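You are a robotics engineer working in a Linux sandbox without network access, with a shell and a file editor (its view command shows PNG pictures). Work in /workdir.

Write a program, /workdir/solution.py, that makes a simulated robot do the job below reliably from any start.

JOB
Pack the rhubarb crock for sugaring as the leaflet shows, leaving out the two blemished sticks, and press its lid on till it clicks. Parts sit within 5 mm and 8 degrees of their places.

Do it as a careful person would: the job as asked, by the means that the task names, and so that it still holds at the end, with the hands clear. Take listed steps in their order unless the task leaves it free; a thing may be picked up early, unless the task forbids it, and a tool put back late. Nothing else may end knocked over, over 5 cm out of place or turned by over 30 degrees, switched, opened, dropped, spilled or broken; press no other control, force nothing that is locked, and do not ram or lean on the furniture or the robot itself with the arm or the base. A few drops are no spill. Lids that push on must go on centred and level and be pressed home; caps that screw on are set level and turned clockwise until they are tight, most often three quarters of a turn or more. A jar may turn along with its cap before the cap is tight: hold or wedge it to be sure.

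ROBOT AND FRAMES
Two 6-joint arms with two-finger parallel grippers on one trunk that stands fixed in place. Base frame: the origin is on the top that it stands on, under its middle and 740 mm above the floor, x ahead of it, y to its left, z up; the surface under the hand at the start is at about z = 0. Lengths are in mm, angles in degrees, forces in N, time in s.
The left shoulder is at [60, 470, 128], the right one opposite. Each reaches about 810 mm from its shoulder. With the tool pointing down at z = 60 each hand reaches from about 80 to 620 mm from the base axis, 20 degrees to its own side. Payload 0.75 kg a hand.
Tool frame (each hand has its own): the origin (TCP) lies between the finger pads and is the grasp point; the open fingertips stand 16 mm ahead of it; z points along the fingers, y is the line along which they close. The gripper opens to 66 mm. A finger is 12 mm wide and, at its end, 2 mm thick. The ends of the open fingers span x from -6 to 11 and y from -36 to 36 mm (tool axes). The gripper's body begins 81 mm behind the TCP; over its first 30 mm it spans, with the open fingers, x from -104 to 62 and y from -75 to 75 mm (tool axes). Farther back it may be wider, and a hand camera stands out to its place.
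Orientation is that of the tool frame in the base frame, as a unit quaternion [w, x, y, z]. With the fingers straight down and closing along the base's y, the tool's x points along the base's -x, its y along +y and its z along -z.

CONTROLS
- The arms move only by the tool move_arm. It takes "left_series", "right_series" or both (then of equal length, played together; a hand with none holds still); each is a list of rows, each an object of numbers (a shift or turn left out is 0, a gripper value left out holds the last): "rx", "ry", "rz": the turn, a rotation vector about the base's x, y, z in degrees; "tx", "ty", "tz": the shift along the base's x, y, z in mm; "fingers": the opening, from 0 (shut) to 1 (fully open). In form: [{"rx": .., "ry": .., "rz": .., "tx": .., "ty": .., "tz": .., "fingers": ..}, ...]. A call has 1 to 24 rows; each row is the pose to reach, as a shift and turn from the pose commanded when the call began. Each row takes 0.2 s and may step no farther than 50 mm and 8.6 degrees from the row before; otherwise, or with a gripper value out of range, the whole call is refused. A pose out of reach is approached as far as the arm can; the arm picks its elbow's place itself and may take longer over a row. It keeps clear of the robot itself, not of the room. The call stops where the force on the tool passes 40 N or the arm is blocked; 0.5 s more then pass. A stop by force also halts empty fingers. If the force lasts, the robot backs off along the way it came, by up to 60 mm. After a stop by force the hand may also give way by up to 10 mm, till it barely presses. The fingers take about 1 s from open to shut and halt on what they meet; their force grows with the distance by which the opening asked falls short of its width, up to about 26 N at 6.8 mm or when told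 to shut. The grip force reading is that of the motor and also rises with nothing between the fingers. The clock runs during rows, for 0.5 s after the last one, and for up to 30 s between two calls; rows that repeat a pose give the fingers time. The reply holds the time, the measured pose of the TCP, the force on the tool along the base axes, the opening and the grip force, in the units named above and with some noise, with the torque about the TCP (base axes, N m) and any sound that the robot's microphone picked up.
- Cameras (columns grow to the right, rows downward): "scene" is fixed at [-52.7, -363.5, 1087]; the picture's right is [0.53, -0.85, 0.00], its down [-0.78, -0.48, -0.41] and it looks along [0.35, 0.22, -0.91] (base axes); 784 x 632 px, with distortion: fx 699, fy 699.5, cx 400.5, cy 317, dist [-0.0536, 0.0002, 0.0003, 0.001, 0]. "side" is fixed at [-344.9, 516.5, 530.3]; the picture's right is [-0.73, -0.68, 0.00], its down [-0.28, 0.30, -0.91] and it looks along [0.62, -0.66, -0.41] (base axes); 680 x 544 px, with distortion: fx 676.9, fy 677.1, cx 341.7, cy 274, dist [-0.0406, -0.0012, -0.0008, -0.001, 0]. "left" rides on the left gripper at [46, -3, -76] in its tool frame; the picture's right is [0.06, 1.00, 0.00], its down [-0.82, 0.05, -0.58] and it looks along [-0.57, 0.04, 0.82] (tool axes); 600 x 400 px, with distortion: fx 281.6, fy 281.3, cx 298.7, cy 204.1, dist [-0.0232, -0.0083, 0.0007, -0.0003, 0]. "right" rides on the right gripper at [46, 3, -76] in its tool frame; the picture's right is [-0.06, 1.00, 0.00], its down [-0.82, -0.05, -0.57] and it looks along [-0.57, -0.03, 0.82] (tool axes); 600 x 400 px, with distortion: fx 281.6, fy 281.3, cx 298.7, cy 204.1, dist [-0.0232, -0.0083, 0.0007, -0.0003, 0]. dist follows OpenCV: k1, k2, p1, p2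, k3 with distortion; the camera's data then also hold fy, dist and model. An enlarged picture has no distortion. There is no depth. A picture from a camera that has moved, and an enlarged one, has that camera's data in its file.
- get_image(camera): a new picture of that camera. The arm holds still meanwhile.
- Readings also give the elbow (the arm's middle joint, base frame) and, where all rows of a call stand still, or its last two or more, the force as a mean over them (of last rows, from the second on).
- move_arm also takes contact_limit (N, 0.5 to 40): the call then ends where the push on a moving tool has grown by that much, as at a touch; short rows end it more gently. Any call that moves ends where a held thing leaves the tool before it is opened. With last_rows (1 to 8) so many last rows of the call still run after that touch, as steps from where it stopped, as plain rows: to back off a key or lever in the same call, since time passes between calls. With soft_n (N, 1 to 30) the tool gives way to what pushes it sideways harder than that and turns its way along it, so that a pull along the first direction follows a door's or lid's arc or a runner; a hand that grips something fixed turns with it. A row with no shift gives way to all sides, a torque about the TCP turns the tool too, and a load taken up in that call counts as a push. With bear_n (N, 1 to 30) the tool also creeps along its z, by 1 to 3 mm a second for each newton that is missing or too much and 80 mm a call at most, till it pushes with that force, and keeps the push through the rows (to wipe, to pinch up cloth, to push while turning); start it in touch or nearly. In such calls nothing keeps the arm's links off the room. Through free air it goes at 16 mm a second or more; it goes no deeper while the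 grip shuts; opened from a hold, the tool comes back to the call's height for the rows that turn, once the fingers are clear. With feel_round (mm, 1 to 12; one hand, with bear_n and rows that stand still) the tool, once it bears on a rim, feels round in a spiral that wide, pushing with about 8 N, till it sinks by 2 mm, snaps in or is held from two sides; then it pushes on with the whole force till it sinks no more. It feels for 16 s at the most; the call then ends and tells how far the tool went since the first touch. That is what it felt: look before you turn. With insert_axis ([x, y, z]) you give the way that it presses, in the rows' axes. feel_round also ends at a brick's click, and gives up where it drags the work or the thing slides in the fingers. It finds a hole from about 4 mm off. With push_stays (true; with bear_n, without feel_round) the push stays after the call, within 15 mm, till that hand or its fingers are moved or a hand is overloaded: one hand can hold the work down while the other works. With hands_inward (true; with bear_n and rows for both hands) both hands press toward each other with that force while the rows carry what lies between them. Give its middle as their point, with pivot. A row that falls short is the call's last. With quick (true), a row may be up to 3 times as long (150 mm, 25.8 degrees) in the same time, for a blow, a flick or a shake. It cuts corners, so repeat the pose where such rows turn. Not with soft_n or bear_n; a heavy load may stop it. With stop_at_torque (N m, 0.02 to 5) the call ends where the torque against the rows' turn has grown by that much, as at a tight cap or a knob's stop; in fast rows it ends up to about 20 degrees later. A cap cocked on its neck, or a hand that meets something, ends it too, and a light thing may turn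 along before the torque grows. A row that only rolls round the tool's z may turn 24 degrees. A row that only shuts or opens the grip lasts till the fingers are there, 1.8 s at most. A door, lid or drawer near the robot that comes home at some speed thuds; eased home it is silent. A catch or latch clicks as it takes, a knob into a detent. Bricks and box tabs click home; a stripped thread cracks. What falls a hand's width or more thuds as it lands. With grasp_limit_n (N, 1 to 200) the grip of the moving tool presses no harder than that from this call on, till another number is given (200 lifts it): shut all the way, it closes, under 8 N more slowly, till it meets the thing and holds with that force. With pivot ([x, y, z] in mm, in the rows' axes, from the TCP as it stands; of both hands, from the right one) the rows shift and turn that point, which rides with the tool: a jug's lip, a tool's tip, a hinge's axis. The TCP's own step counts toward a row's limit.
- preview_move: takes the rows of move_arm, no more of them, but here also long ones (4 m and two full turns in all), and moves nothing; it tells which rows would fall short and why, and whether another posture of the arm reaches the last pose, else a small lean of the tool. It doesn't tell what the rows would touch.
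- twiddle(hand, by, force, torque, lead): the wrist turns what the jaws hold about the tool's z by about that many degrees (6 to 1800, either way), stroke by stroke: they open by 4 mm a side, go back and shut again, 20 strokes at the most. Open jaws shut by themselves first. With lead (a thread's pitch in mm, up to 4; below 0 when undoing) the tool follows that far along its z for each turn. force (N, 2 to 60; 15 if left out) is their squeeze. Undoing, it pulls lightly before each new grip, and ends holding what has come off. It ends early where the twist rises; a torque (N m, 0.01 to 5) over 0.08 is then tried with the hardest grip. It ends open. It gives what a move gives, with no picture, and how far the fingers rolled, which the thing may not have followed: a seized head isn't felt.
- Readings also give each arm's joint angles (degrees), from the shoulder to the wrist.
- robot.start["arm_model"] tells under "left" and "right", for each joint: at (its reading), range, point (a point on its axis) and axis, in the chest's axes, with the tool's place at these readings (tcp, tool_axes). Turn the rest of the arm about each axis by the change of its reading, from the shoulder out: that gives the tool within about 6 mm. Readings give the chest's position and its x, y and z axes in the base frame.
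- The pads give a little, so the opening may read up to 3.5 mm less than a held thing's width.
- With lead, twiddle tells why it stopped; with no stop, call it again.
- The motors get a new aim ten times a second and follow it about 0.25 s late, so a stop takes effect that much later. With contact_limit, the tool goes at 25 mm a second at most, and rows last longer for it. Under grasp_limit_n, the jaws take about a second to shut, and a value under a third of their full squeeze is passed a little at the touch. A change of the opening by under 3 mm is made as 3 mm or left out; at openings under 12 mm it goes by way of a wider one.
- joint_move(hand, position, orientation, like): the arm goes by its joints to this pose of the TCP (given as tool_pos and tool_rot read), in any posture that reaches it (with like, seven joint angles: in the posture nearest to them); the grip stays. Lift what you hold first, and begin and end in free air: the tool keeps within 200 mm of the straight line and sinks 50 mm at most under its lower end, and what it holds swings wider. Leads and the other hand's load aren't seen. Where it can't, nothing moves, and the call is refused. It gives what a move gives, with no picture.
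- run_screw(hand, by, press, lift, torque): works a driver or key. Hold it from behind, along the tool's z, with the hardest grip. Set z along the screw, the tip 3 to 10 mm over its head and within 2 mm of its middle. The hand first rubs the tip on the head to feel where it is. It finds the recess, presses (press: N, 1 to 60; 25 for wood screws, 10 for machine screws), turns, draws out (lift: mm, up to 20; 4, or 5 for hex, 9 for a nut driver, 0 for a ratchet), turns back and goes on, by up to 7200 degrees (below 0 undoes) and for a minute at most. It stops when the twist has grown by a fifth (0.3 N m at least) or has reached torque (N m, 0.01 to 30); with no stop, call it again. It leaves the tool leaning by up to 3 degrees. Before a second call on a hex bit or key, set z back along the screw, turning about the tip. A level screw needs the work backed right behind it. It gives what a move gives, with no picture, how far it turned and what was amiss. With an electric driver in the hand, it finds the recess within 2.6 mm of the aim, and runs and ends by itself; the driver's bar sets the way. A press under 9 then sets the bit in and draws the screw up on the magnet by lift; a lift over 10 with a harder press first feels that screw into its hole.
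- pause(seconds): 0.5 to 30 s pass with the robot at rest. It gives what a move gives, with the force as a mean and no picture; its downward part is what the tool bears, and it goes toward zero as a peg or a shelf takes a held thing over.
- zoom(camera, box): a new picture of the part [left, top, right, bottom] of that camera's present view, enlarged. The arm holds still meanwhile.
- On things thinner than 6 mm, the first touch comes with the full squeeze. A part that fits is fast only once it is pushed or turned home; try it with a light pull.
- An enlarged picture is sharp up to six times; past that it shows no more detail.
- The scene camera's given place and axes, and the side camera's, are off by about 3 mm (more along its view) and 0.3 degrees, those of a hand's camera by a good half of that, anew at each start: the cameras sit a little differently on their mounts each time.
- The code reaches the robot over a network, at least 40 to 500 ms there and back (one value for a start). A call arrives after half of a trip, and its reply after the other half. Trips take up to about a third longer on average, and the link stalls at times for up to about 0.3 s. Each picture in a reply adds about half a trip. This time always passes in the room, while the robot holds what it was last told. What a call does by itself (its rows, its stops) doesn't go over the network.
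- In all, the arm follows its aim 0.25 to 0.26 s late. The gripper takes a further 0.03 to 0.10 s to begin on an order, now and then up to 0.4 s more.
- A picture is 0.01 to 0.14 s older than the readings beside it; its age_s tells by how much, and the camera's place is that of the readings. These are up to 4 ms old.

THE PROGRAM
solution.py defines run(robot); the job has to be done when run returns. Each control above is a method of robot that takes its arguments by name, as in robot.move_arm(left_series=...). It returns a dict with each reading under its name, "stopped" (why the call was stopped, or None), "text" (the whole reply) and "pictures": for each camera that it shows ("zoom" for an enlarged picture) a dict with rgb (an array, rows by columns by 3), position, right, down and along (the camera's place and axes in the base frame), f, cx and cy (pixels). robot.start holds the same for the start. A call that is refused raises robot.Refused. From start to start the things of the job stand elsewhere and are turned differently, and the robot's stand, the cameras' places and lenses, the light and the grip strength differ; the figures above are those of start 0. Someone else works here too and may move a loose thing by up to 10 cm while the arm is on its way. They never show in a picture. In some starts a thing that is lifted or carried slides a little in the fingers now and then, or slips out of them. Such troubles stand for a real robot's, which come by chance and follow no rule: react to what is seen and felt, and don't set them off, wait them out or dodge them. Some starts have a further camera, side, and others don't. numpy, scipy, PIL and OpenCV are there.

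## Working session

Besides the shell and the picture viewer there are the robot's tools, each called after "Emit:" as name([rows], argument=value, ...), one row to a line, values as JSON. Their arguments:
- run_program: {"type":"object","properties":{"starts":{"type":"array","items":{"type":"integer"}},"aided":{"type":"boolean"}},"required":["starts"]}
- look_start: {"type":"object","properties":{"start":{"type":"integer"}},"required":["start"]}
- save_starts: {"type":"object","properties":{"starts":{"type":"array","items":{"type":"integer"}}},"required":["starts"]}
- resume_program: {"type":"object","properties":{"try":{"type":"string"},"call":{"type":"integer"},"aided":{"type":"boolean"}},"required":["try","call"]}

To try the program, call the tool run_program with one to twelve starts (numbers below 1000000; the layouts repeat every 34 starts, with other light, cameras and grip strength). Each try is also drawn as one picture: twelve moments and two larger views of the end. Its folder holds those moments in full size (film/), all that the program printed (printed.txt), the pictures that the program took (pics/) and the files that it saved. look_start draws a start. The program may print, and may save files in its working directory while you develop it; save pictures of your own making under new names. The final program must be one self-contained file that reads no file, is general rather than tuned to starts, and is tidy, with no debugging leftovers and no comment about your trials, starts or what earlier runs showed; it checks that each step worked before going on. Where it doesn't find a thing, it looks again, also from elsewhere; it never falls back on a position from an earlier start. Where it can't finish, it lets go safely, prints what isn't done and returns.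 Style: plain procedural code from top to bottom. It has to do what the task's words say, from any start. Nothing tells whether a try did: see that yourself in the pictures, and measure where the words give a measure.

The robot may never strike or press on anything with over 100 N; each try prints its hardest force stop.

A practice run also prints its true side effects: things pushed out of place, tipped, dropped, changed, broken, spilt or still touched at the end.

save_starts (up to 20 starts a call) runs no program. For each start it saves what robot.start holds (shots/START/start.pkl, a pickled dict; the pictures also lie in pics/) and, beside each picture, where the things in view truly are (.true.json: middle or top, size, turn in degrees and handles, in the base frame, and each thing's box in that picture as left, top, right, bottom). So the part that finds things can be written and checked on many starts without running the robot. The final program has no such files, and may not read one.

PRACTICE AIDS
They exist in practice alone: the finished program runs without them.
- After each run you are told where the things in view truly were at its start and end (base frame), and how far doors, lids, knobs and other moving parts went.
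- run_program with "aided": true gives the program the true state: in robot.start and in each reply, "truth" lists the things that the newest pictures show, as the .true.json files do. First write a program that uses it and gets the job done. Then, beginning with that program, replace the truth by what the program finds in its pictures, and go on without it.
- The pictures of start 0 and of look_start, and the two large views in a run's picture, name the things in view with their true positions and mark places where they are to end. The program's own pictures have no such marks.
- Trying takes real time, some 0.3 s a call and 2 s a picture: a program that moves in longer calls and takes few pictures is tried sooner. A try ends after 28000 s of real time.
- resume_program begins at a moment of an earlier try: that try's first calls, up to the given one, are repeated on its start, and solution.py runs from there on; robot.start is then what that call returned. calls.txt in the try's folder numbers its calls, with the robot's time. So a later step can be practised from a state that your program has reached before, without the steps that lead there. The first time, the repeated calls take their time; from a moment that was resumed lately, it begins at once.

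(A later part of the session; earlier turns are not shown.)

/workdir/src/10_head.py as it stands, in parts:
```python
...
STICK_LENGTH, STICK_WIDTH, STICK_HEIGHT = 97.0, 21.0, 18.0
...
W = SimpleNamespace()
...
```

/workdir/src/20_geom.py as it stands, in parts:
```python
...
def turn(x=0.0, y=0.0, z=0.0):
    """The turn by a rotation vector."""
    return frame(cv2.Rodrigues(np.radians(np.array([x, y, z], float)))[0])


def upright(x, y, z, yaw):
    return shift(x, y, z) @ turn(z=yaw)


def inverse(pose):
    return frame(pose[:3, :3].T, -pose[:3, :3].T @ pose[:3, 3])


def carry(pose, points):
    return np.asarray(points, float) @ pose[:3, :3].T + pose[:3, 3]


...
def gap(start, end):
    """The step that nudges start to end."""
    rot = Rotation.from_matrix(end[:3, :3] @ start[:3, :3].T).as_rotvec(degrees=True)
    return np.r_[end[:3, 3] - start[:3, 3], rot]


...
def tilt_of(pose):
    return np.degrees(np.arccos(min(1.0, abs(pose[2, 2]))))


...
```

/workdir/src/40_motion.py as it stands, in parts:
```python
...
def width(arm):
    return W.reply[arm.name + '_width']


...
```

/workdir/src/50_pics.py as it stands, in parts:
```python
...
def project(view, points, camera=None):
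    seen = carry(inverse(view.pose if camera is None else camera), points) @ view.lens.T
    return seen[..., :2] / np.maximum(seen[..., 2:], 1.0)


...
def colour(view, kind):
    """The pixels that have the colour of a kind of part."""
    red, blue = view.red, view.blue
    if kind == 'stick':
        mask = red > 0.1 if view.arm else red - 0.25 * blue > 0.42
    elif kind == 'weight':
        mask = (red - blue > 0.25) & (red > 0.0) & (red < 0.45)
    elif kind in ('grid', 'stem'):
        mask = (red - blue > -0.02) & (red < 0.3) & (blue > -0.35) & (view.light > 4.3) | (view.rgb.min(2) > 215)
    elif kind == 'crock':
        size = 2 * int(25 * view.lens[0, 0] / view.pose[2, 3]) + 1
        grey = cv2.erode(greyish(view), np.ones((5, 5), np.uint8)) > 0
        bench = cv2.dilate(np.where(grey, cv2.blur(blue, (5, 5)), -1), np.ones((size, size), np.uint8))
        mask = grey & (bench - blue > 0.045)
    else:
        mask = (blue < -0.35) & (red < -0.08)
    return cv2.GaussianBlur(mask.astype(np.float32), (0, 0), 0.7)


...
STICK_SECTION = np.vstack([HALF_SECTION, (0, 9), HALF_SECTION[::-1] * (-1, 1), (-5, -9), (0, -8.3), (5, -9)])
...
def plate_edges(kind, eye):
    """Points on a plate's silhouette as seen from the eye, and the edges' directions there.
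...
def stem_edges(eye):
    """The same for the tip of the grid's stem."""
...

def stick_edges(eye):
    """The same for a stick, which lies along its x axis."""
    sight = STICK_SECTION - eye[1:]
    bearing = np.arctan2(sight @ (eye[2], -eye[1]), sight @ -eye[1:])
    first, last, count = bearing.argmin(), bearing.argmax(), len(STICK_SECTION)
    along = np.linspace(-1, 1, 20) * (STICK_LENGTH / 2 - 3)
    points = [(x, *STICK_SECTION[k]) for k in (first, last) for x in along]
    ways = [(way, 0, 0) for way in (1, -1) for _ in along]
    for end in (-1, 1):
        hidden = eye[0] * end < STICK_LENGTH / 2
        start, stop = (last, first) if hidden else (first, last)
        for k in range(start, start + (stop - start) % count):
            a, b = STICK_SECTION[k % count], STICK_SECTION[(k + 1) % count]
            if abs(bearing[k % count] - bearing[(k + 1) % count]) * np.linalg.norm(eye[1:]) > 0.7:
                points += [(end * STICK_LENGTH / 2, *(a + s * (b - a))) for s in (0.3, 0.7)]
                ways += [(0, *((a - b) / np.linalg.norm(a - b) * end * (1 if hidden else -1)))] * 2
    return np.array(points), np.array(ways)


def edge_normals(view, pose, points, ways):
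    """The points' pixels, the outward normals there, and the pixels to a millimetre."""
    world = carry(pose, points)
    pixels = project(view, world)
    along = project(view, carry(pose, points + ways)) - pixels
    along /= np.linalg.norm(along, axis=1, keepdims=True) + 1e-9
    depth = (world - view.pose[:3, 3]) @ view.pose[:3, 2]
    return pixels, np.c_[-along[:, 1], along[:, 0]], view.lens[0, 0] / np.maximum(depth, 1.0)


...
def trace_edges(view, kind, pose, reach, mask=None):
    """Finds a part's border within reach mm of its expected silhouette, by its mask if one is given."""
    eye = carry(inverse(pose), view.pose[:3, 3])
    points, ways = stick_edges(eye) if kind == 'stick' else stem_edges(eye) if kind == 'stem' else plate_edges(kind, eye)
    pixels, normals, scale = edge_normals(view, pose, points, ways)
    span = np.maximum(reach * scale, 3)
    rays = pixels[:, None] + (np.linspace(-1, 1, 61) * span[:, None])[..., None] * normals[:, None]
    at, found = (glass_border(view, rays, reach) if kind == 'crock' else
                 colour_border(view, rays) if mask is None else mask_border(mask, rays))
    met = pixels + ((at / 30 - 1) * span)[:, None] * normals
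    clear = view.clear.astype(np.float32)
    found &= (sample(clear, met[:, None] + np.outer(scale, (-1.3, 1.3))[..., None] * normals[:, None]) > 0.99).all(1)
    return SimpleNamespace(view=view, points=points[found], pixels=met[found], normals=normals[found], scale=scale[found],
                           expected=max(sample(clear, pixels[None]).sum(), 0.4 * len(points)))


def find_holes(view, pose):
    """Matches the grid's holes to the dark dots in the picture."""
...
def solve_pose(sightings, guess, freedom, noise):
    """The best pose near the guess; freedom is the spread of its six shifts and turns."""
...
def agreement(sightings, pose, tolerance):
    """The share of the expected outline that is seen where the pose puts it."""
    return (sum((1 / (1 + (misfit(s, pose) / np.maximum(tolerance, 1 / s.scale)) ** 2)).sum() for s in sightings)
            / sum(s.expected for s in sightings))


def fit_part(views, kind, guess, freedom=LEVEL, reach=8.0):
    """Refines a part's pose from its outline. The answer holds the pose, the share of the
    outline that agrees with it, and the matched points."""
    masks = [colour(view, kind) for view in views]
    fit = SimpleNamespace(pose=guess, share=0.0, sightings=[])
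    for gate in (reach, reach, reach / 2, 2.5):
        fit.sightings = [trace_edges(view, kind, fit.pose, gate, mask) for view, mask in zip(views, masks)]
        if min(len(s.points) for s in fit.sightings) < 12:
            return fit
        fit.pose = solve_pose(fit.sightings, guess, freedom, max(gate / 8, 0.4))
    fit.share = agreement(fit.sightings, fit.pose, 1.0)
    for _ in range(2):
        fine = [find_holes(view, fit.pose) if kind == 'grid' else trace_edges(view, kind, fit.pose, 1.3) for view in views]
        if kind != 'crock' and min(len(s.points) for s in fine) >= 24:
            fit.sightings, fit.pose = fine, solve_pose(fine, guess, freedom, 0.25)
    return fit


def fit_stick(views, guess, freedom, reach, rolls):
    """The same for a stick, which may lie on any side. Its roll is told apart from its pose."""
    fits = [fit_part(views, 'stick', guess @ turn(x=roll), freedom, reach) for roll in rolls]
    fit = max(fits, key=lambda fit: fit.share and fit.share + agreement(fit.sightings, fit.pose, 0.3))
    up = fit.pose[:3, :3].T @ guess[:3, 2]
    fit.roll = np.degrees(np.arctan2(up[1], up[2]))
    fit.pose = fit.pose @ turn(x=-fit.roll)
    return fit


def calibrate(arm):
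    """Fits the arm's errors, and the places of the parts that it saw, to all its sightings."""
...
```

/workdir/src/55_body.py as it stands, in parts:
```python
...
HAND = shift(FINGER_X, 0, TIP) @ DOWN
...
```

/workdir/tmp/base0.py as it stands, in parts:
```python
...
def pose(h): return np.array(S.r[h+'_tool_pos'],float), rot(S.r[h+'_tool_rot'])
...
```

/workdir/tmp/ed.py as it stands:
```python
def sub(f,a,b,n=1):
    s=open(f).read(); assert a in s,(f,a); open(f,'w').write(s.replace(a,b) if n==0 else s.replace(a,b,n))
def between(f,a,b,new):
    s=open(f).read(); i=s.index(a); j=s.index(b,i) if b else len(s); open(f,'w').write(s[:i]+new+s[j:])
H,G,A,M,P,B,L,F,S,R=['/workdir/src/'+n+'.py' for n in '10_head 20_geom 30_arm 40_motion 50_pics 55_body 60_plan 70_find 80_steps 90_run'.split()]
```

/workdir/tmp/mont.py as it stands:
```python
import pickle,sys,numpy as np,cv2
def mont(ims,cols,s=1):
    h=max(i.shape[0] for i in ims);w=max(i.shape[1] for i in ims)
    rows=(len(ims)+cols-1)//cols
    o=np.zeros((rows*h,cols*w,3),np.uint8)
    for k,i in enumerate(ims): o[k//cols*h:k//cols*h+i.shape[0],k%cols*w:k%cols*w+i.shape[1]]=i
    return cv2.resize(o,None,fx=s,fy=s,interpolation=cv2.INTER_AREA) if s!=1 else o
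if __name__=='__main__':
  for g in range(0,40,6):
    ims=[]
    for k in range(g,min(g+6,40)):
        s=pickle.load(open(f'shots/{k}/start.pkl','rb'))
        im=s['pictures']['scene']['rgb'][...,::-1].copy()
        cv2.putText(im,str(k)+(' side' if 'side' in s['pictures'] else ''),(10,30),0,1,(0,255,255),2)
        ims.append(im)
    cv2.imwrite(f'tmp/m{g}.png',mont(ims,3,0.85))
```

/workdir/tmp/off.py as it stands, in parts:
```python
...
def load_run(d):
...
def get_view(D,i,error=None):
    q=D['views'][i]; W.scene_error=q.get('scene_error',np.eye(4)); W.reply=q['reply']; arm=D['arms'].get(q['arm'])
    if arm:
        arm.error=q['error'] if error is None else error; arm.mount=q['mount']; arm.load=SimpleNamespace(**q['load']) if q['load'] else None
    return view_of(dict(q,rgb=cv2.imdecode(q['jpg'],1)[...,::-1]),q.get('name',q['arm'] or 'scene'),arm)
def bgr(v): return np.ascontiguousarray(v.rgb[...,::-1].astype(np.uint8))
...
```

View /workdir/tmp/a.png

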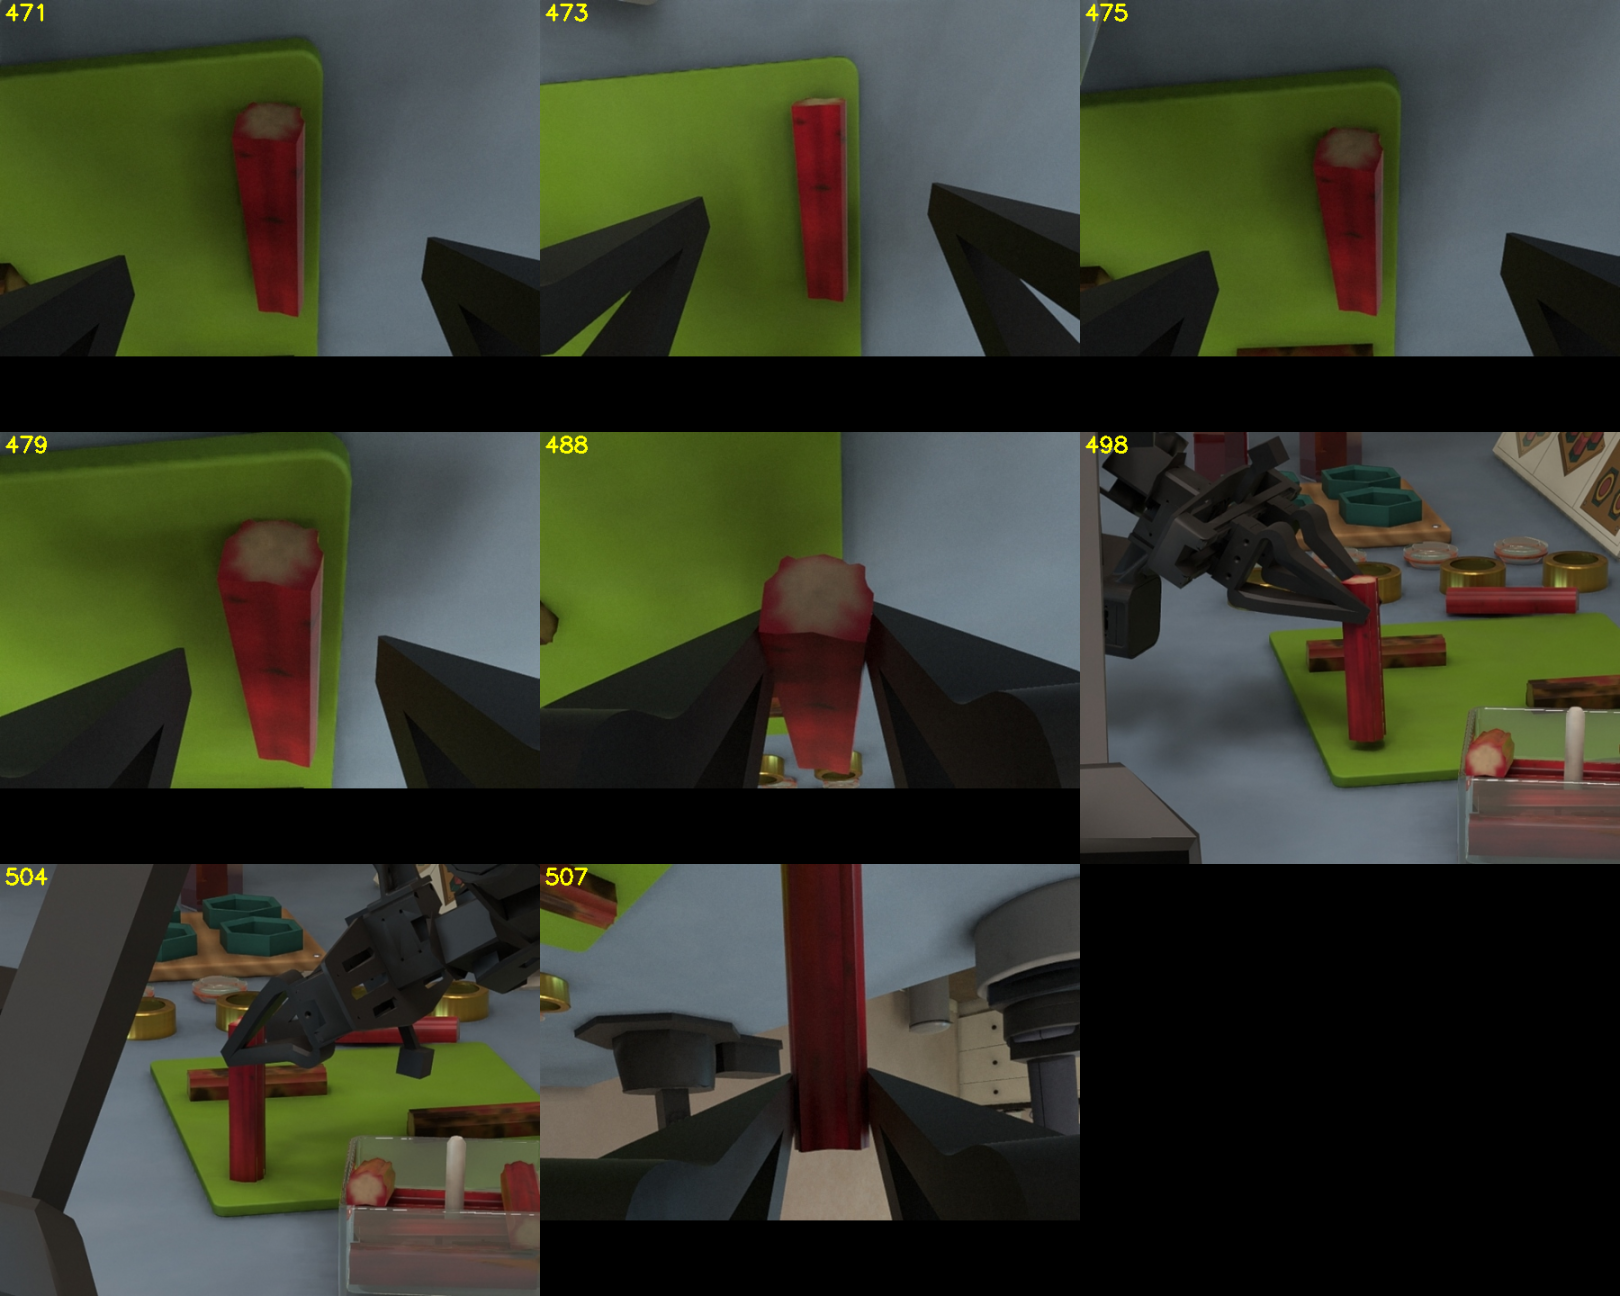

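```bash
cd /workdir/tmp && python3 - <<'E'
exec(open('/workdir/tmp/ed.py').read())
sub(P,"""    elif kind == 'weight':
        mask""","""    elif kind == 'cut':
        mask = red > 0.7
    elif kind == 'weight':
        mask""")
between(P,"def stick_edges(","def edge_normals(",'''def stick_edges(eye, cut):
    """The same for a stick, which lies along its x axis, or for the border of its skin at a cut face in view."""
    sight = STICK_SECTION - eye[1:]
    bearing = np.arctan2(sight @ (eye[2], -eye[1]), sight @ -eye[1:])
    first, last, count = bearing.argmin(), bearing.argmax(), len(STICK_SECTION)
    along = np.linspace(-1, 1, 0 if cut else 20) * (STICK_LENGTH / 2 - 3)
    points = [(x, *STICK_SECTION[k]) for k in (first, last) for x in along]
    ways = [(way, 0, 0) for way in (1, -1) for _ in along]
    for end in (np.sign(eye[0]),) if cut else (-1, 1):
        near = cut or eye[0] * end < STICK_LENGTH / 2
        start, stop = (last, first) if near else (first, last)
        for k in range(start, start + (stop - start) % count):
            a, b = STICK_SECTION[k % count], STICK_SECTION[(k + 1) % count]
            if abs(bearing[k % count] - bearing[(k + 1) % count]) * np.linalg.norm(eye[1:]) > 0.7:
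                points += [(end * STICK_LENGTH / 2, *(a + s * (b - a))) for s in (0.3, 0.7)]
                ways += [(0, *((a - b) / np.linalg.norm(a - b) * end * (1 if near else -1)))] * 2
    return np.array(points), np.array(ways)


''')
sub(P,"""    points, ways = stick_edges(eye) if kind == 'stick' else stem_edges(eye) if kind == 'stem' else plate_edges(kind, eye)
""","""    points, ways = (stick_edges(eye, kind == 'cut') if kind in ('stick', 'cut') else
                    stem_edges(eye) if kind == 'stem' else plate_edges(kind, eye))
""")
between(P,"    masks = [colour(view, kind)","def fit_stick(",'''    sought = [(view, kind) for view in views] + [(view, 'cut') for view in views if kind == 'stick' and view.arm]
    masks = [colour(view, name) for view, name in sought]
    fit = SimpleNamespace(pose=guess, share=0.0, sightings=[])
    for gate in (reach, *np.geomspace(reach, 2.5, 3 if reach < 25 else 5)):
        fit.sightings = [trace_edges(view, name, fit.pose, gate, mask) for (view, name), mask in zip(sought, masks)]
        if min(len(s.points) for s in fit.sightings[:len(views)]) < (6 if kind == 'cut' else 12):
            return fit
        fit.sightings = [s for s in fit.sightings if len(s.points)]
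        fit.pose = solve_pose(fit.sightings, guess, freedom, max(gate / 8, 0.4))
    fit.share = agreement(fit.sightings, fit.pose, 1.0)
    for _ in range(2):
        fine = [find_holes(view, fit.pose) if kind == 'grid' else trace_edges(view, name, fit.pose, 1.3) for view, name in sought]
        if kind != 'crock' and min(len(s.points) for s in fine[:len(views)]) >= 24:
            fit.sightings = [s for s in fine if len(s.points)]
            fit.pose = solve_pose(fit.sightings, guess, freedom, 0.25)
    return fit


''')
E
cat > t23.py <<'E'
from off import *
import off
def truth_at(D,call):
    for n,name,k,r in D['log']:
        if n==call: return r.get('truth',[])
R={'look':[],'near':[],'load':[]}
for d in sorted(glob.glob('/workdir/runs/'+sys.argv[1]+'*')):
    D=load_run(d); V=D['views']; W.parts=[]
    for i,q in enumerate(V):
        w=q['where']; T=[t for t in truth_at(D,q['call']) or [] if t['name'].startswith('sound')]
        if not T or q['arm'] is None: continue
        if w[2]=='check_load' and q['load']['kind']=='stick':
            v=get_view(D,i); g=v.tool@v.arm.load.held; what='load'
            t=min(T,key=lambda t:np.linalg.norm(t['centre']-g[:3,3]))
            if w[3]=='turn_over': continue
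            f=fit_stick([v],g,np.array([8,1,3,8,6,2]),8,(0,180))
        elif w[2]=='take':
            v=get_view(D,i); what='look' if V[i-1]['where'][2]!='take' or v.tool[2,3]>75 else 'near'
            c=v.pose[:3,3]+v.pose[:3,:3]@np.linalg.inv(v.lens)@(300,200,1)*1; ray=c-v.pose[:3,3]; hit=v.pose[:3,3]+ray*(12-v.pose[2,3])/ray[2]
            t=min(T,key=lambda t:np.linalg.norm(t['centre']-hit))
            if np.linalg.norm(t['centre']-hit)>35 or t['centre'][2]>19 or t['centre'][2]>9.5 and t['centre'][2]<16: continue
            g=upright(*t['centre'],t['yaw'])
            f=fit_stick([v],g,np.array([30,30,3,25,4,20]),20,(0,180,60,-60,120,-120))
        else: continue
        R[what].append((abs(f.roll),t['tilt'],f.share,f.pose[2,3]-t['centre'][2]))
        if abs(abs(f.roll)-t['tilt'])>25 and not(what=='load' and t['tilt']<45 and abs(f.roll)<25) or f.share<.55: print(d[-3:],q['call'],what,round(f.roll),t['tilt'],round(f.share,2))
for k,r in R.items():
    r=np.array(r); print(k,len(r),'flipped',(r[:,1]>90).sum(),'share',np.percentile(r[:,2],[5,50]),'dz',np.percentile(r[:,3],[5,50,95]),'roll',np.percentile(r[r[:,1]<10,0],[50,95]))
E
time python3 t23.py 012
```

```text
136 95 look 58 0 0.88
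136 99 near -65 0 0.87
136 131 look -56 0 0.81
136 135 near -61 0 0.83
136 149 look -62 0 0.87
136 153 near -60 0 0.85
136 200 look 62 0 0.86
136 204 near -62 0 0.86
136 233 look -50 0 0.88
136 237 near -61 0 0.87
136 253 look 65 0 0.87
136 265 look 122 0 0.83
136 291 look -55 0 0.82
136 295 near -61 0 0.87
136 311 look -61 0 0.87
136 315 look -171 0 0.87
136 340 look 57 0 0.81
136 344 near -57 0 0.83
136 362 look 66 0 0.87
136 364 near -61 0 0.86
136 382 look 65 0 0.88
136 386 near 62 0 0.86
136 401 look 64 0 0.85
136 428 look -59 0 0.82
136 430 look -63 0 0.9
136 434 near -60 0 0.86
136 461 look 63 0 0.79
136 465 near 66 0 0.88
136 484 look -46 0 0.77
136 488 near -60 0 0.82
136 519 look 69 0 0.84
136 522 near -66 0 0.86
136 543 look -59 0 0.85
136 547 near -61 0 0.84
136 626 look 56 0 0.84
136 630 near 61 0 0.85
136 649 look 62 0 0.86
136 668 look 63 0 0.86
136 687 look -66 0 0.87
136 690 near 59 0 0.85
136 743 look -59 0 0.84
136 746 near -62 0 0.83
137 62 look -167 0 0.77
137 66 near -168 0 0.82
137 84 look 64 0 0.87
137 96 look 60 0 0.84
137 118 look 62 0 0.81
137 120 look 63 0 0.89
137 124 near 62 0 0.81
137 164 load 179 27 0.79
137 175 look 54 0 0.84
137 179 near -60 0 0.83
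137 195 look -63 0 0.85
137 198 near -65 0 0.82
137 251 near -64 0 0.85
137 270 look -64 0 0.85
137 272 near -65 0 0.83
137 303 look 63 0 0.85
137 307 near 65 0 0.91
137 323 look -62 0 0.84
137 327 near -64 0 0.83
137 379 look -58 0 0.79
137 382 near 62 0 0.86
137 404 look 126 0 0.85
137 408 near 67 0 0.87
137 427 look 58 0 0.79
137 431 near -42 0 0.82
137 487 look 58 0 0.82
137 491 near -174 0 0.86
137 507 look 49 0 0.82
137 511 near -62 0 0.81
137 527 look -67 0 0.87
137 578 look -53 0 0.82
137 582 near 60 0 0.79
137 600 look 65 0 0.88
137 604 near 64 0 0.86
137 617 look 65 0 0.88
137 621 near -26 0 0.85
137 633 look -46 0 0.86
137 636 near 64 0 0.83
138 55 look -63 0 0.84
138 57 near 63 0 0.82
138 87 look 61 0 0.87
138 91 near 64 0 0.87
138 102 load -177 1 0.69
138 161 look 63 0 0.89
138 199 look 62 0 0.82
138 201 near 173 0 0.9
138 218 look -59 0 0.86
138 222 near -63 0 0.86
138 239 look 65 0 0.88
138 255 look -63 0 0.87
138 259 near 65 0 0.87
138 277 look -65 0 0.93
138 280 look 64 0 0.87
138 284 near 63 0 0.87
138 308 look 63 0 0.9
138 311 near 63 0 0.87
138 337 look 62 0 0.81
138 358 look -59 0 0.85
138 362 near -62 0 0.82
138 378 look -63 0 0.87
138 382 near -62 0 0.85
138 433 look 55 0 0.82
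138 435 look 63 0 0.9
138 439 near 61 0 0.82
138 455 look 62 0 0.86
138 459 near 124 0 0.81
138 473 look 62 0 0.87
138 477 near -123 0 0.82
138 489 look 63 0 0.88
138 493 near 123 0 0.83
138 505 look 62 0 0.88
138 508 near 123 0 0.83
138 524 look 62 0 0.89
138 528 near 124 0 0.81
138 543 look 63 0 0.88
138 547 near 124 0 0.82
138 556 load 175 1 0.71
138 565 look 63 0 0.87
138 568 near 123 0 0.8
138 580 look 63 0 0.87
138 583 near 123 0 0.81
138 631 look 123 10 0.79
138 634 near 122 10 0.8
138 654 look -61 0 0.85
138 656 near -63 0 0.84
138 681 look -60 0 0.85
138 685 near 172 0 0.9
138 703 look -60 0 0.84
138 707 near -62 0 0.86
139 63 look -61 0 0.84
139 67 near -62 0 0.86
139 81 look -63 0 0.88
139 85 near -65 0 0.86
139 101 look 63 0 0.86
139 103 near 65 0 0.87
139 110 load -175 0 0.75
139 121 look 51 0 0.86
139 123 near 66 0 0.88
139 152 near -65 0 0.87
139 166 look -63 0 0.86
139 168 near -66 0 0.87
139 223 look -65 0 0.8
139 226 near 172 0 0.89
139 246 look 57 0 0.86
139 249 near -65 0 0.86
139 279 look 62 0 0.83
139 283 near -65 0 0.88
139 305 near 66 0 0.85
139 319 look 65 0 0.88
139 321 near 66 0 0.86
139 350 look -57 0 0.86
139 353 near -65 0 0.89
139 372 look 58 0 0.88
139 375 near -63 0 0.87
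139 430 look 56 0 0.88
139 434 near -65 0 0.86
139 449 look 59 0 0.89
139 452 near -66 0 0.87
139 498 look 55 0 0.8
139 502 near -66 0 0.9
139 521 look -57 0 0.87
139 524 near -64 0 0.87
139 553 look -61 0 0.86
139 556 near -65 0 0.89
139 577 look 65 0 0.87
139 580 near 67 0 0.88
141 61 look -62 0 0.85
141 65 near -62 0 0.84
141 81 look 55 0 0.86
141 84 near -62 0 0.87
141 91 load 177 0 0.63
141 100 look -60 0 0.87
141 103 near -61 0 0.87
141 132 look -64 0 0.85
141 136 near -64 0 0.84
141 145 load 178 1 0.8
141 154 look 62 0 0.84
141 156 near -65 0 0.86
141 172 look -63 0 0.87
141 174 near -65 0 0.86
141 217 look -58 0 0.86
141 219 near 64 0 0.86
141 236 look -64 0 0.9
141 238 near -62 0 0.86
141 328 look -126 0 0.8
141 332 near 60 0 0.87
141 356 look 64 0 0.84
141 358 look 65 0 0.88
141 362 near 63 0 0.86
141 368 load 179 1 0.61
141 377 look 64 0 0.83
141 379 near 65 0 0.86
141 408 look 64 0 0.83
141 412 near -175 0 0.93
141 431 look 64 0 0.88
141 435 near 64 0 0.87
141 492 near 60 0 0.9
141 507 look -44 0 0.86
141 511 near 64 0 0.87
141 561 look 61 0 0.87
141 565 near 64 0 0.87
141 575 load 179 1 0.71
141 590 look -64 0 0.86
141 592 look 122 0 0.87
141 595 near 62 0 0.87
141 602 load -179 1 0.62
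141 613 look 53 0 0.85
141 615 near 62 0 0.88
142 94 look -50 0 0.87
142 98 near -65 0 0.85
142 154 look 55 0 0.83
142 158 near 42 0 0.6
142 164 load 0 0 0.52
142 176 look 64 0 0.89
142 178 look 61 0 0.87
142 182 near 122 0 0.85
142 197 look 61 0 0.87
142 201 near 123 0 0.86
142 215 look 61 0 0.88
142 219 near 123 0 0.85
142 270 look -64 0 0.84
142 274 near 62 0 0.82
142 292 look 61 0 0.85
142 296 near 122 0 0.82
142 324 look -62 0 0.82
142 328 near 173 0 0.89
142 344 look 62 0 0.86
142 348 near 61 0 0.87
142 365 look 63 0 0.87
142 369 near 64 0 0.87
142 422 look 63 0 0.85
142 426 near 62 0 0.87
142 501 look 62 0 0.87
142 505 near -123 0 0.82
142 523 look 60 0 0.84
142 527 near -122 0 0.83
142 545 look 61 0 0.85
142 549 near 123 0 0.82
142 562 look 62 0 0.86
142 566 near -63 0 0.83
142 598 look 60 0 0.85
142 601 near 63 0 0.89
142 622 look -64 0 0.84
142 645 look 66 0 0.86
143 65 look -65 0 0.85
143 69 near 122 0 0.85
143 87 look 63 0 0.88
143 91 near -122 0 0.83
143 118 look -62 0 0.85
143 122 near -63 0 0.85
143 172 near 61 0 0.88
143 182 load 177 0 0.52
143 191 look 63 0 0.87
143 195 near 64 0 0.86
143 222 look -61 0 0.85
143 243 look -63 0 0.87
143 283 look -62 0 0.87
143 285 near -65 0 0.88
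143 304 look 62 0 0.86
143 308 near 62 0 0.86
143 326 look 62 0 0.87
143 330 near 123 0 0.84
143 344 look 63 0 0.87
143 348 near 124 0 0.84
143 401 look 63 0 0.88
143 403 look 62 0 0.87
143 452 look 126 8 0.8
143 455 near 173 8 0.87
143 476 look 64 0 0.93
143 479 look 65 0 0.86
143 482 near 67 0 0.86
143 502 look -64 0 0.86
143 537 look -64 0 0.86
143 541 near 173 0 0.89
143 564 near 120 0 0.84
147 98 look -33 0 0.85
147 102 near 66 0 0.87
147 131 look 66 0 0.87
147 133 near 67 0 0.87
147 141 load 175 0 0.75
147 183 look -46 0 0.86
147 185 look 64 0 0.89
147 187 near 66 0 0.86
147 201 look -41 0 0.81
147 203 look -37 0 0.86
147 206 near 65 0 0.88
147 221 look -26 0 0.87
147 223 near 66 0 0.86
147 252 look 67 0 0.85
147 256 near 65 0 0.84
147 273 look 63 0 0.86
147 275 near 65 0 0.87
147 345 near 65 0 0.9
147 354 load -177 0 0.68
147 364 look -58 0 0.85
147 368 near -63 0 0.85
147 394 look 64 0 0.86
147 397 near 65 0 0.88
147 416 look 53 0 0.84
147 420 near -63 0 0.87
147 435 look 63 0 0.87
147 439 near 67 0 0.87
147 494 look -34 0 0.81
147 498 near -173 0 0.89
147 516 look -125 0 0.8
147 520 near -60 0 0.86
147 592 look -45 0 0.86
147 610 look 61 0 0.87
147 613 near 66 0 0.86
149 66 look 62 0 0.85
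149 70 near -63 0 0.85
149 89 look 57 0 0.82
149 93 near -66 0 0.82
149 113 look 59 0 0.86
149 116 near -65 0 0.86
149 146 look 64 0 0.86
149 150 near -60 0 0.84
149 199 look -61 0 0.86
149 203 near 60 0 0.84
149 233 look 65 0 0.87
149 236 near 67 0 0.87
149 276 look -121 0 0.81
149 280 near -171 0 0.88
149 301 look 64 0 0.86
149 305 near 65 0 0.87
149 324 look 66 0 0.88
149 328 near -61 0 0.84
149 355 look -63 9 0.82
149 357 near -174 9 0.9
149 375 look -61 0 0.84
149 377 near -64 0 0.85
155 65 look -120 0 0.84
155 68 near -170 0 0.88
155 109 look 62 0 0.88
155 113 near 61 0 0.85
155 139 look -28 0 0.89
155 143 near 62 0 0.86
155 192 look -64 0 0.87
159 56 look -63 9 0.83
159 72 look 64 0 0.86
159 124 look -65 0 0.84
159 127 near -62 0 0.83
159 141 look -64 0 0.84
159 159 look 66 0 0.85
159 176 look -63 0 0.84
159 180 near -62 0 0.84
159 198 look -63 0 0.84
159 242 look -61 0 0.87
159 244 near 122 0 0.84
159 270 look 61 0 0.87
159 292 look 63 0 0.87
159 296 near 63 0 0.84
159 333 look 64 0 0.84
159 336 near -174 0 0.92
159 356 look 66 0 0.85
159 378 look 65 0 0.87
159 399 look -64 0 0.86
159 403 near -63 0 0.85
159 419 look -62 0 0.86
159 449 look -61 0 0.81
159 453 near -65 0 0.88
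159 472 look 61 0 0.84
159 476 near 62 0 0.81
159 528 look -61 0 0.85
159 530 near -64 0 0.9
159 547 look 61 0 0.85
159 551 near 62 0 0.85
164 61 look -63 0 0.86
164 65 near 173 0 0.89
164 76 load -179 1 0.57
164 86 look 64 0 0.88
164 89 near -63 0 0.86
164 103 look 65 0 0.88
164 133 look -63 0 0.85
164 137 near 63 0 0.84
164 148 load 176 1 0.64
164 160 look 63 0 0.87
164 163 near 63 0 0.86
164 212 look -52 0 0.82
164 279 look -65 0 0.87
164 366 look -61 0 0.87
164 370 near -66 0 0.85
164 386 look -66 0 0.85
164 468 look 51 0 0.83
164 470 look -64 0 0.89
164 474 near -64 0 0.81
164 504 look 59 0 0.85
164 508 near -174 0 0.92
164 526 look 54 0 0.82
164 528 look 62 0 0.86
164 532 near -67 0 0.84
look 243 flipped 13 share [0.79 0.86] dz [-4.86 -2.85  2.81] roll [62.07 66.74]
near 210 flipped 7 share [0.81 0.86] dz [-5.49 -2.51  1.52] roll [ 63.44 172.53]
load 228 flipped 8 share [0.65 0.85] dz [-1.83 -0.24  1.91] roll [  0.86 175.47]
real	3m33.323s
user	3m32.793s
sys	0m0.281s
```

```bash
cd /workdir/tmp && cat > t24.py <<'E'
from off import *
def truth_at(D,call):
    for n,name,k,r in D['log']:
        if n==call: return r.get('truth',[])
ims=[]
for d,c in (('139',67),('143',91),('164',65),('141',145)):
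    D=load_run('/workdir/runs/012_start'+d); v=get_view(D,D['idx'][c]); T=[t for t in truth_at(D,c) if t['name'].startswith('sound')]
    ray=v.pose[:3,:3]@np.linalg.inv(v.lens)@(300,200,1); hit=v.pose[:3,3]+ray*(12-v.pose[2,3])/ray[2]
    if v.arm.load: g=v.tool@v.arm.load.held
    else: t=min(T,key=lambda t:np.linalg.norm(t['centre']-hit)); g=upright(*t['centre'],t['yaw'])
    for roll in (0,60,180):
        f=fit_part([v],'stick',g@turn(x=roll),np.array([30,30,3,25,4,20]) if not v.arm.load else np.array([8,1,3,8,6,2]),20 if not v.arm.load else 8)
        print(d,roll,round(f.share,2),round(agreement(f.sightings,f.pose,.3),2),[(len(s.points),round(s.expected)) for s in f.sightings],gap(g@turn(x=roll),f.pose))
        im=cv2.resize(cv2.convertScaleAbs(bgr(v),alpha=1.5),None,fx=3,fy=3)
        e=np.sign(carry(inverse(f.pose),v.pose[:3,3])[0]); pts=project(v,carry(f.pose,np.c_[np.full(len(STICK_SECTION),e*48.5),STICK_SECTION]))*3+1
        cv2.polylines(im,[np.round(pts*16).astype(np.int32)],True,(0,255,0),1,cv2.LINE_AA,4)
        for s in f.sightings:
            for p in s.pixels: cv2.circle(im,tuple(int(x*3+1) for x in p),2,(255,255,0),-1)
        c0=pts.mean(0).astype(int); ims.append(im[max(c0[1]-90,0):,max(c0[0]-150,0):][:200,:300])
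cv2.imwrite('a.png',mont(ims,6,1))
E
python3 t24.py
```

```text
139 0 0.78 0.75 [(72, 72), (20, 20)] [ 3.06  3.31  1.45 -1.01 -0.06  0.39]
139 60 0.87 0.66 [(74, 74), (20, 20)] [  4.34   5.33  -3.48   6.78 -12.03   0.27]
139 180 0.82 0.75 [(75, 76), (10, 10)] [ 3.53  4.55 -2.79  5.23 -9.67  0.1 ]
143 0 0.88 0.68 [(72, 72), (20, 20)] [-8.07  4.66  0.83  0.06  1.02  0.33]
143 60 0.85 0.75 [(72, 72), (16, 16)] [-6.62  2.79 -3.63  2.71 -1.98  0.38]
143 180 0.83 0.73 [(76, 76), (10, 10)] [-6.79  5.26 -3.74  9.97 -1.8   0.6 ]
164 0 0.78 0.71 [(70, 70), (20, 20)] [ 4.17  2.17  2.56  0.78 -3.5  -0.08]
164 60 0.85 0.55 [(76, 76), (19, 20)] [  5.38  -0.01  -3.27  -5.71 -14.26   0.47]
164 180 0.89 0.75 [(76, 76), (10, 10)] [ 4.55  0.99 -1.72 -2.66 -6.99  0.37]
141 0 0.63 0.53 [(54, 61), (20, 20)] [ 0.39 -3.53  6.41  5.13 -1.71  1.13]
141 60 0.68 0.62 [(51, 59), (12, 12)] [ 1.11 -4.05  6.74 -0.47 27.9   0.86]
141 180 0.8 0.49 [(58, 62), (10, 10)] [ 0.39 -3.71  4.64  6.46 -0.98  1.17]
```

View /workdir/tmp/a.png

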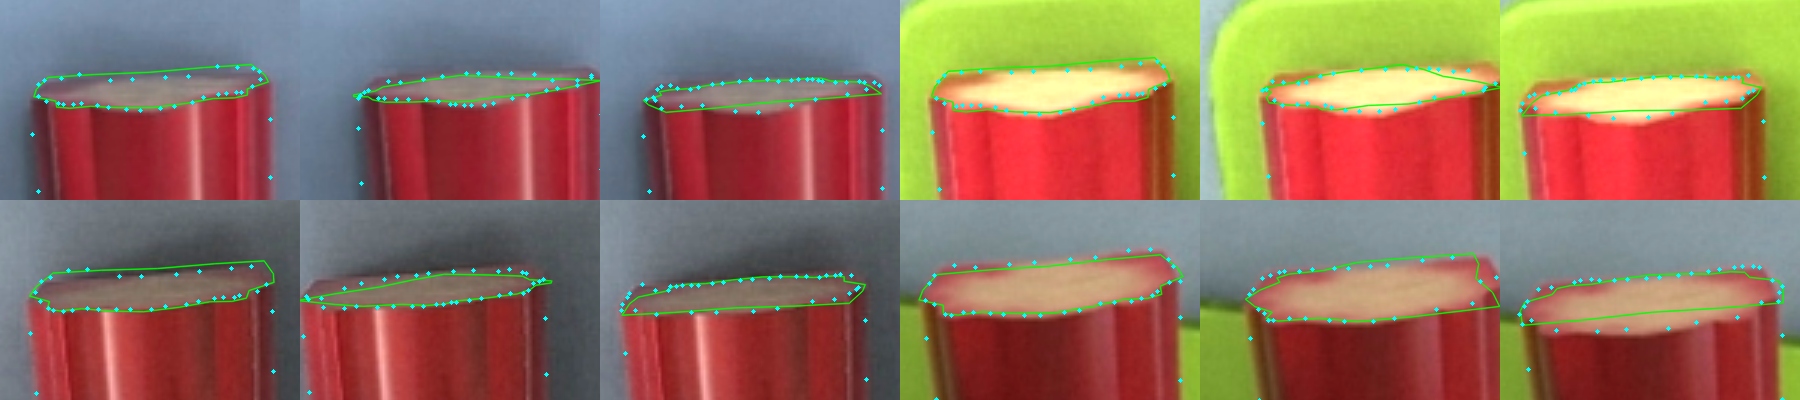

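```bash
cd /workdir/tmp && python3 - <<'E'
exec(open('/workdir/tmp/ed.py').read())
between(P,"    sought = [(view, kind)","def calibrate(",'''    masks = [colour(view, kind) for view in views]
    fit = SimpleNamespace(pose=guess, share=0.0, sightings=[])
    for gate in (reach, *np.geomspace(reach, 2.5, 3 if reach < 25 else 5)):
        fit.sightings = [trace_edges(view, kind, fit.pose, gate, mask) for view, mask in zip(views, masks)]
        if min(len(s.points) for s in fit.sightings) < (6 if kind == 'cut' else 12):
            return fit
        fit.pose = solve_pose(fit.sightings, guess, freedom, max(gate / 8, 0.4))
    fit.share = agreement(fit.sightings, fit.pose, 0.3 if kind == 'cut' else 1.0)
    for _ in range(0 if kind in ('crock', 'cut') else 2):
        fine = [find_holes(view, fit.pose) if kind == 'grid' else trace_edges(view, kind, fit.pose, 1.3) for view in views]
        if min(len(s.points) for s in fine) >= 24:
            fit.sightings, fit.pose = fine, solve_pose(fine, guess, freedom, 0.25)
    return fit


def fit_stick(views, guess, roll, freedom, reach):
    """The same for a stick that lies rolled by about that angle. The pose leaves out the roll."""
    fit = fit_part(views, 'stick', guess @ turn(x=roll), freedom, reach)
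    up = fit.pose[:3, :3].T @ guess[:3, 2]
    fit.pose = fit.pose @ turn(x=-np.degrees(np.arctan2(up[1], up[2])))
    return fit


''')
E
cat > t23.py <<'E'
from off import *
import off
def truth_at(D,call):
    for n,name,k,r in D['log']:
        if n==call: return r.get('truth',[])
R={'look':[],'near':[],'load':[]}; C=[]; HV=[]
for d in sorted(glob.glob('/workdir/runs/'+sys.argv[1]+'*')):
    D=load_run(d); V=D['views']; W.parts=[]
    for i,q in enumerate(V):
        w=q['where']; T=[t for t in truth_at(D,q['call']) or [] if t['name'].startswith('sound')]
        if not T or q['arm'] is None: continue
        if w[2]=='check_load' and q['load']['kind']=='stick':
            v=get_view(D,i); g=v.tool@v.arm.load.held; what='load'; h=HAND@v.arm.load.held
            t=min(T,key=lambda t:np.linalg.norm(t['centre']-g[:3,3]))
            if w[3]=='turn_over': continue
            f=fit_stick([v],g,0,np.array([8,1,3,8,4,2]),8)
            eye=carry(inverse(g),v.pose[:3,3]); ang=np.degrees(np.arctan2(abs(eye[0])-48.5,eye[2]))
            cs=[fit_part([v],'cut',g@turn(x=r),np.array([8,1.5,0,6,0,0]),8) for r in (0,180,90,-90)]
            last=(inverse(v.tool)@cs[0].pose,inverse(v.tool)@f.pose)
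            if ang>12: C.append((int(d[-3:]),q['call'],ang,t['tilt'],*[c.share for c in cs],gap(HAND@last[1],HAND@last[0])[0],width(v.arm)))
        elif w[2]=='lay_stick' and w[1]=='look_at':
            v=get_view(D,i); c=fit_part([v],'cut',v.tool@last[0],np.array([8,1.5,0,6,0,0]),8); HV.append((int(d[-3:]),q['call'],c.share,*gap(HAND@last[0],HAND@inverse(v.tool)@c.pose)[:2])); continue
        elif w[2]=='take':
            v=get_view(D,i); what='look' if V[i-1]['where'][2]!='take' or v.tool[2,3]>75 else 'near'
            ray=v.pose[:3,:3]@np.linalg.inv(v.lens)@(300,200,1); hit=v.pose[:3,3]+ray*(12-v.pose[2,3])/ray[2]
            t=min(T,key=lambda t:np.linalg.norm(t['centre']-hit))
            if np.linalg.norm(t['centre']-hit)>35 or t['centre'][2]>19 or t['centre'][2]>9.5 and t['centre'][2]<16: continue
            g=upright(*t['centre'],t['yaw'])
            f=fit_stick([v],g,0,np.array([30,30,3,15,4,20]),20)
        else: continue
        R[what].append((t['tilt'],f.share,f.pose[2,3]-t['centre'][2],tilt_of(f.pose)))
for k,r in R.items():
    r=np.array(r); print(k,len(r),'share',np.percentile(r[:,1],[1,5,50]),'dz',np.percentile(r[:,2],[5,50,95]),'tilt',np.percentile(r[:,3],[50,95]),'flipped',r[r[:,0]>90].mean(0))
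C=np.array(C); HV=np.array(HV); up=C[:,3]<60
print(len(C),'upright margin',np.percentile(C[up,4]-C[up,5:8].max(1),[0,1,5,50]),'share0',np.percentile(C[up,4],[0,5,50]),'cut-sil',np.percentile(C[up,8],[5,50,95]))
print(C[~up][:12]); print(C[up][np.argsort(C[up,4]-C[up,5:8].max(1))[:4]])
print('hover',np.percentile(HV[:,2],[0,5,50]),np.percentile(HV[:,3],[0,5,50,95,100])); print(HV[np.argsort(-np.abs(HV[:,3]))[:4]])
E
time python3 t23.py 012 | head -40
```

```text
look 243 share [0.73 0.78 0.88] dz [3.46 5.5  8.77] tilt [5.74 7.59] flipped [165.77   0.75   9.53   6.65]
near 210 share [0.72 0.85 0.9 ] dz [2.7  3.79 5.81] tilt [3.95 5.44] flipped [165.71   0.72   8.08   4.74]
load 228 share [0.52 0.6  0.87] dz [-1.54 -0.05  2.99] tilt [0.68 7.05] flipped [167.12   0.6    3.57   4.79]
184 upright margin [-0.19 -0.16 -0.07  0.06] share0 [0.34 0.45 0.62] cut-sil [-1.33 -0.42  0.66]
[[147.   328.    21.57 166.     0.48   0.32   0.29   0.47   5.65  20.1 ]
 [147.   565.    49.55 168.     0.41   0.     0.26   0.3    2.98  19.5 ]
 [149.   488.    49.31 170.     0.47   0.     0.38   0.28   3.94  18.8 ]
 [159.   621.    51.94 167.     0.55   0.46   0.52   0.25  -0.01  19.5 ]
 [164.   318.    30.78 165.     0.49   0.17   0.61   0.39  -1.09  18.6 ]
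 [164.   337.    50.62 167.     0.49   0.4    0.29   0.34   2.99  19.6 ]]
[[141.   602.    18.04   1.     0.36   0.2    0.42   0.54   0.34  19.  ]
 [143.   356.    18.46   1.     0.43   0.22   0.39   0.6   -0.45  18.7 ]
 [137.   518.    17.51   1.     0.45   0.28   0.36   0.6   -0.71  18.7 ]
 [142.   655.    17.96   0.     0.54   0.33   0.68   0.44   0.4   18.6 ]]
hover [0.44 0.48 0.65] [-0.12 -0.06  0.05  0.35  1.98]
[[143.   418.     0.46   1.98  -0.83]
 [136.   760.     0.77   1.61  -1.07]
 [159.   432.     0.68   1.4   -0.53]
 [136.   502.     0.68   0.73  -0.13]]
real	0m55.016s
user	0m54.833s
sys	0m0.328s
```

```bash
cd /workdir/tmp && cat > t25.py <<'E'
from off import *
ims=[]
for d,c in (('147',328),('164',318),('147',565),('159',621),('141',602),('143',356),('137',518),('142',655)):
    D=load_run('/workdir/runs/012_start'+d); v=get_view(D,D['idx'][c])
    g=lambda a,lo,hi: cv2.applyColorMap(np.clip((a-lo)/(hi-lo)*255,0,255).astype(np.uint8),cv2.COLORMAP_JET)
    im=cv2.convertScaleAbs(bgr(v),alpha=1.6); cv2.putText(im,d+' %d'%c,(205,15),0,.5,(0,255,255))
    ims.append(np.hstack([im[:,200:400],g(v.red,-.2,1.6)[:,200:400]]))
cv2.imwrite('a.png',mont(ims,4,1.1))
E
python3 t25.py
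```

```text
(no output)
```

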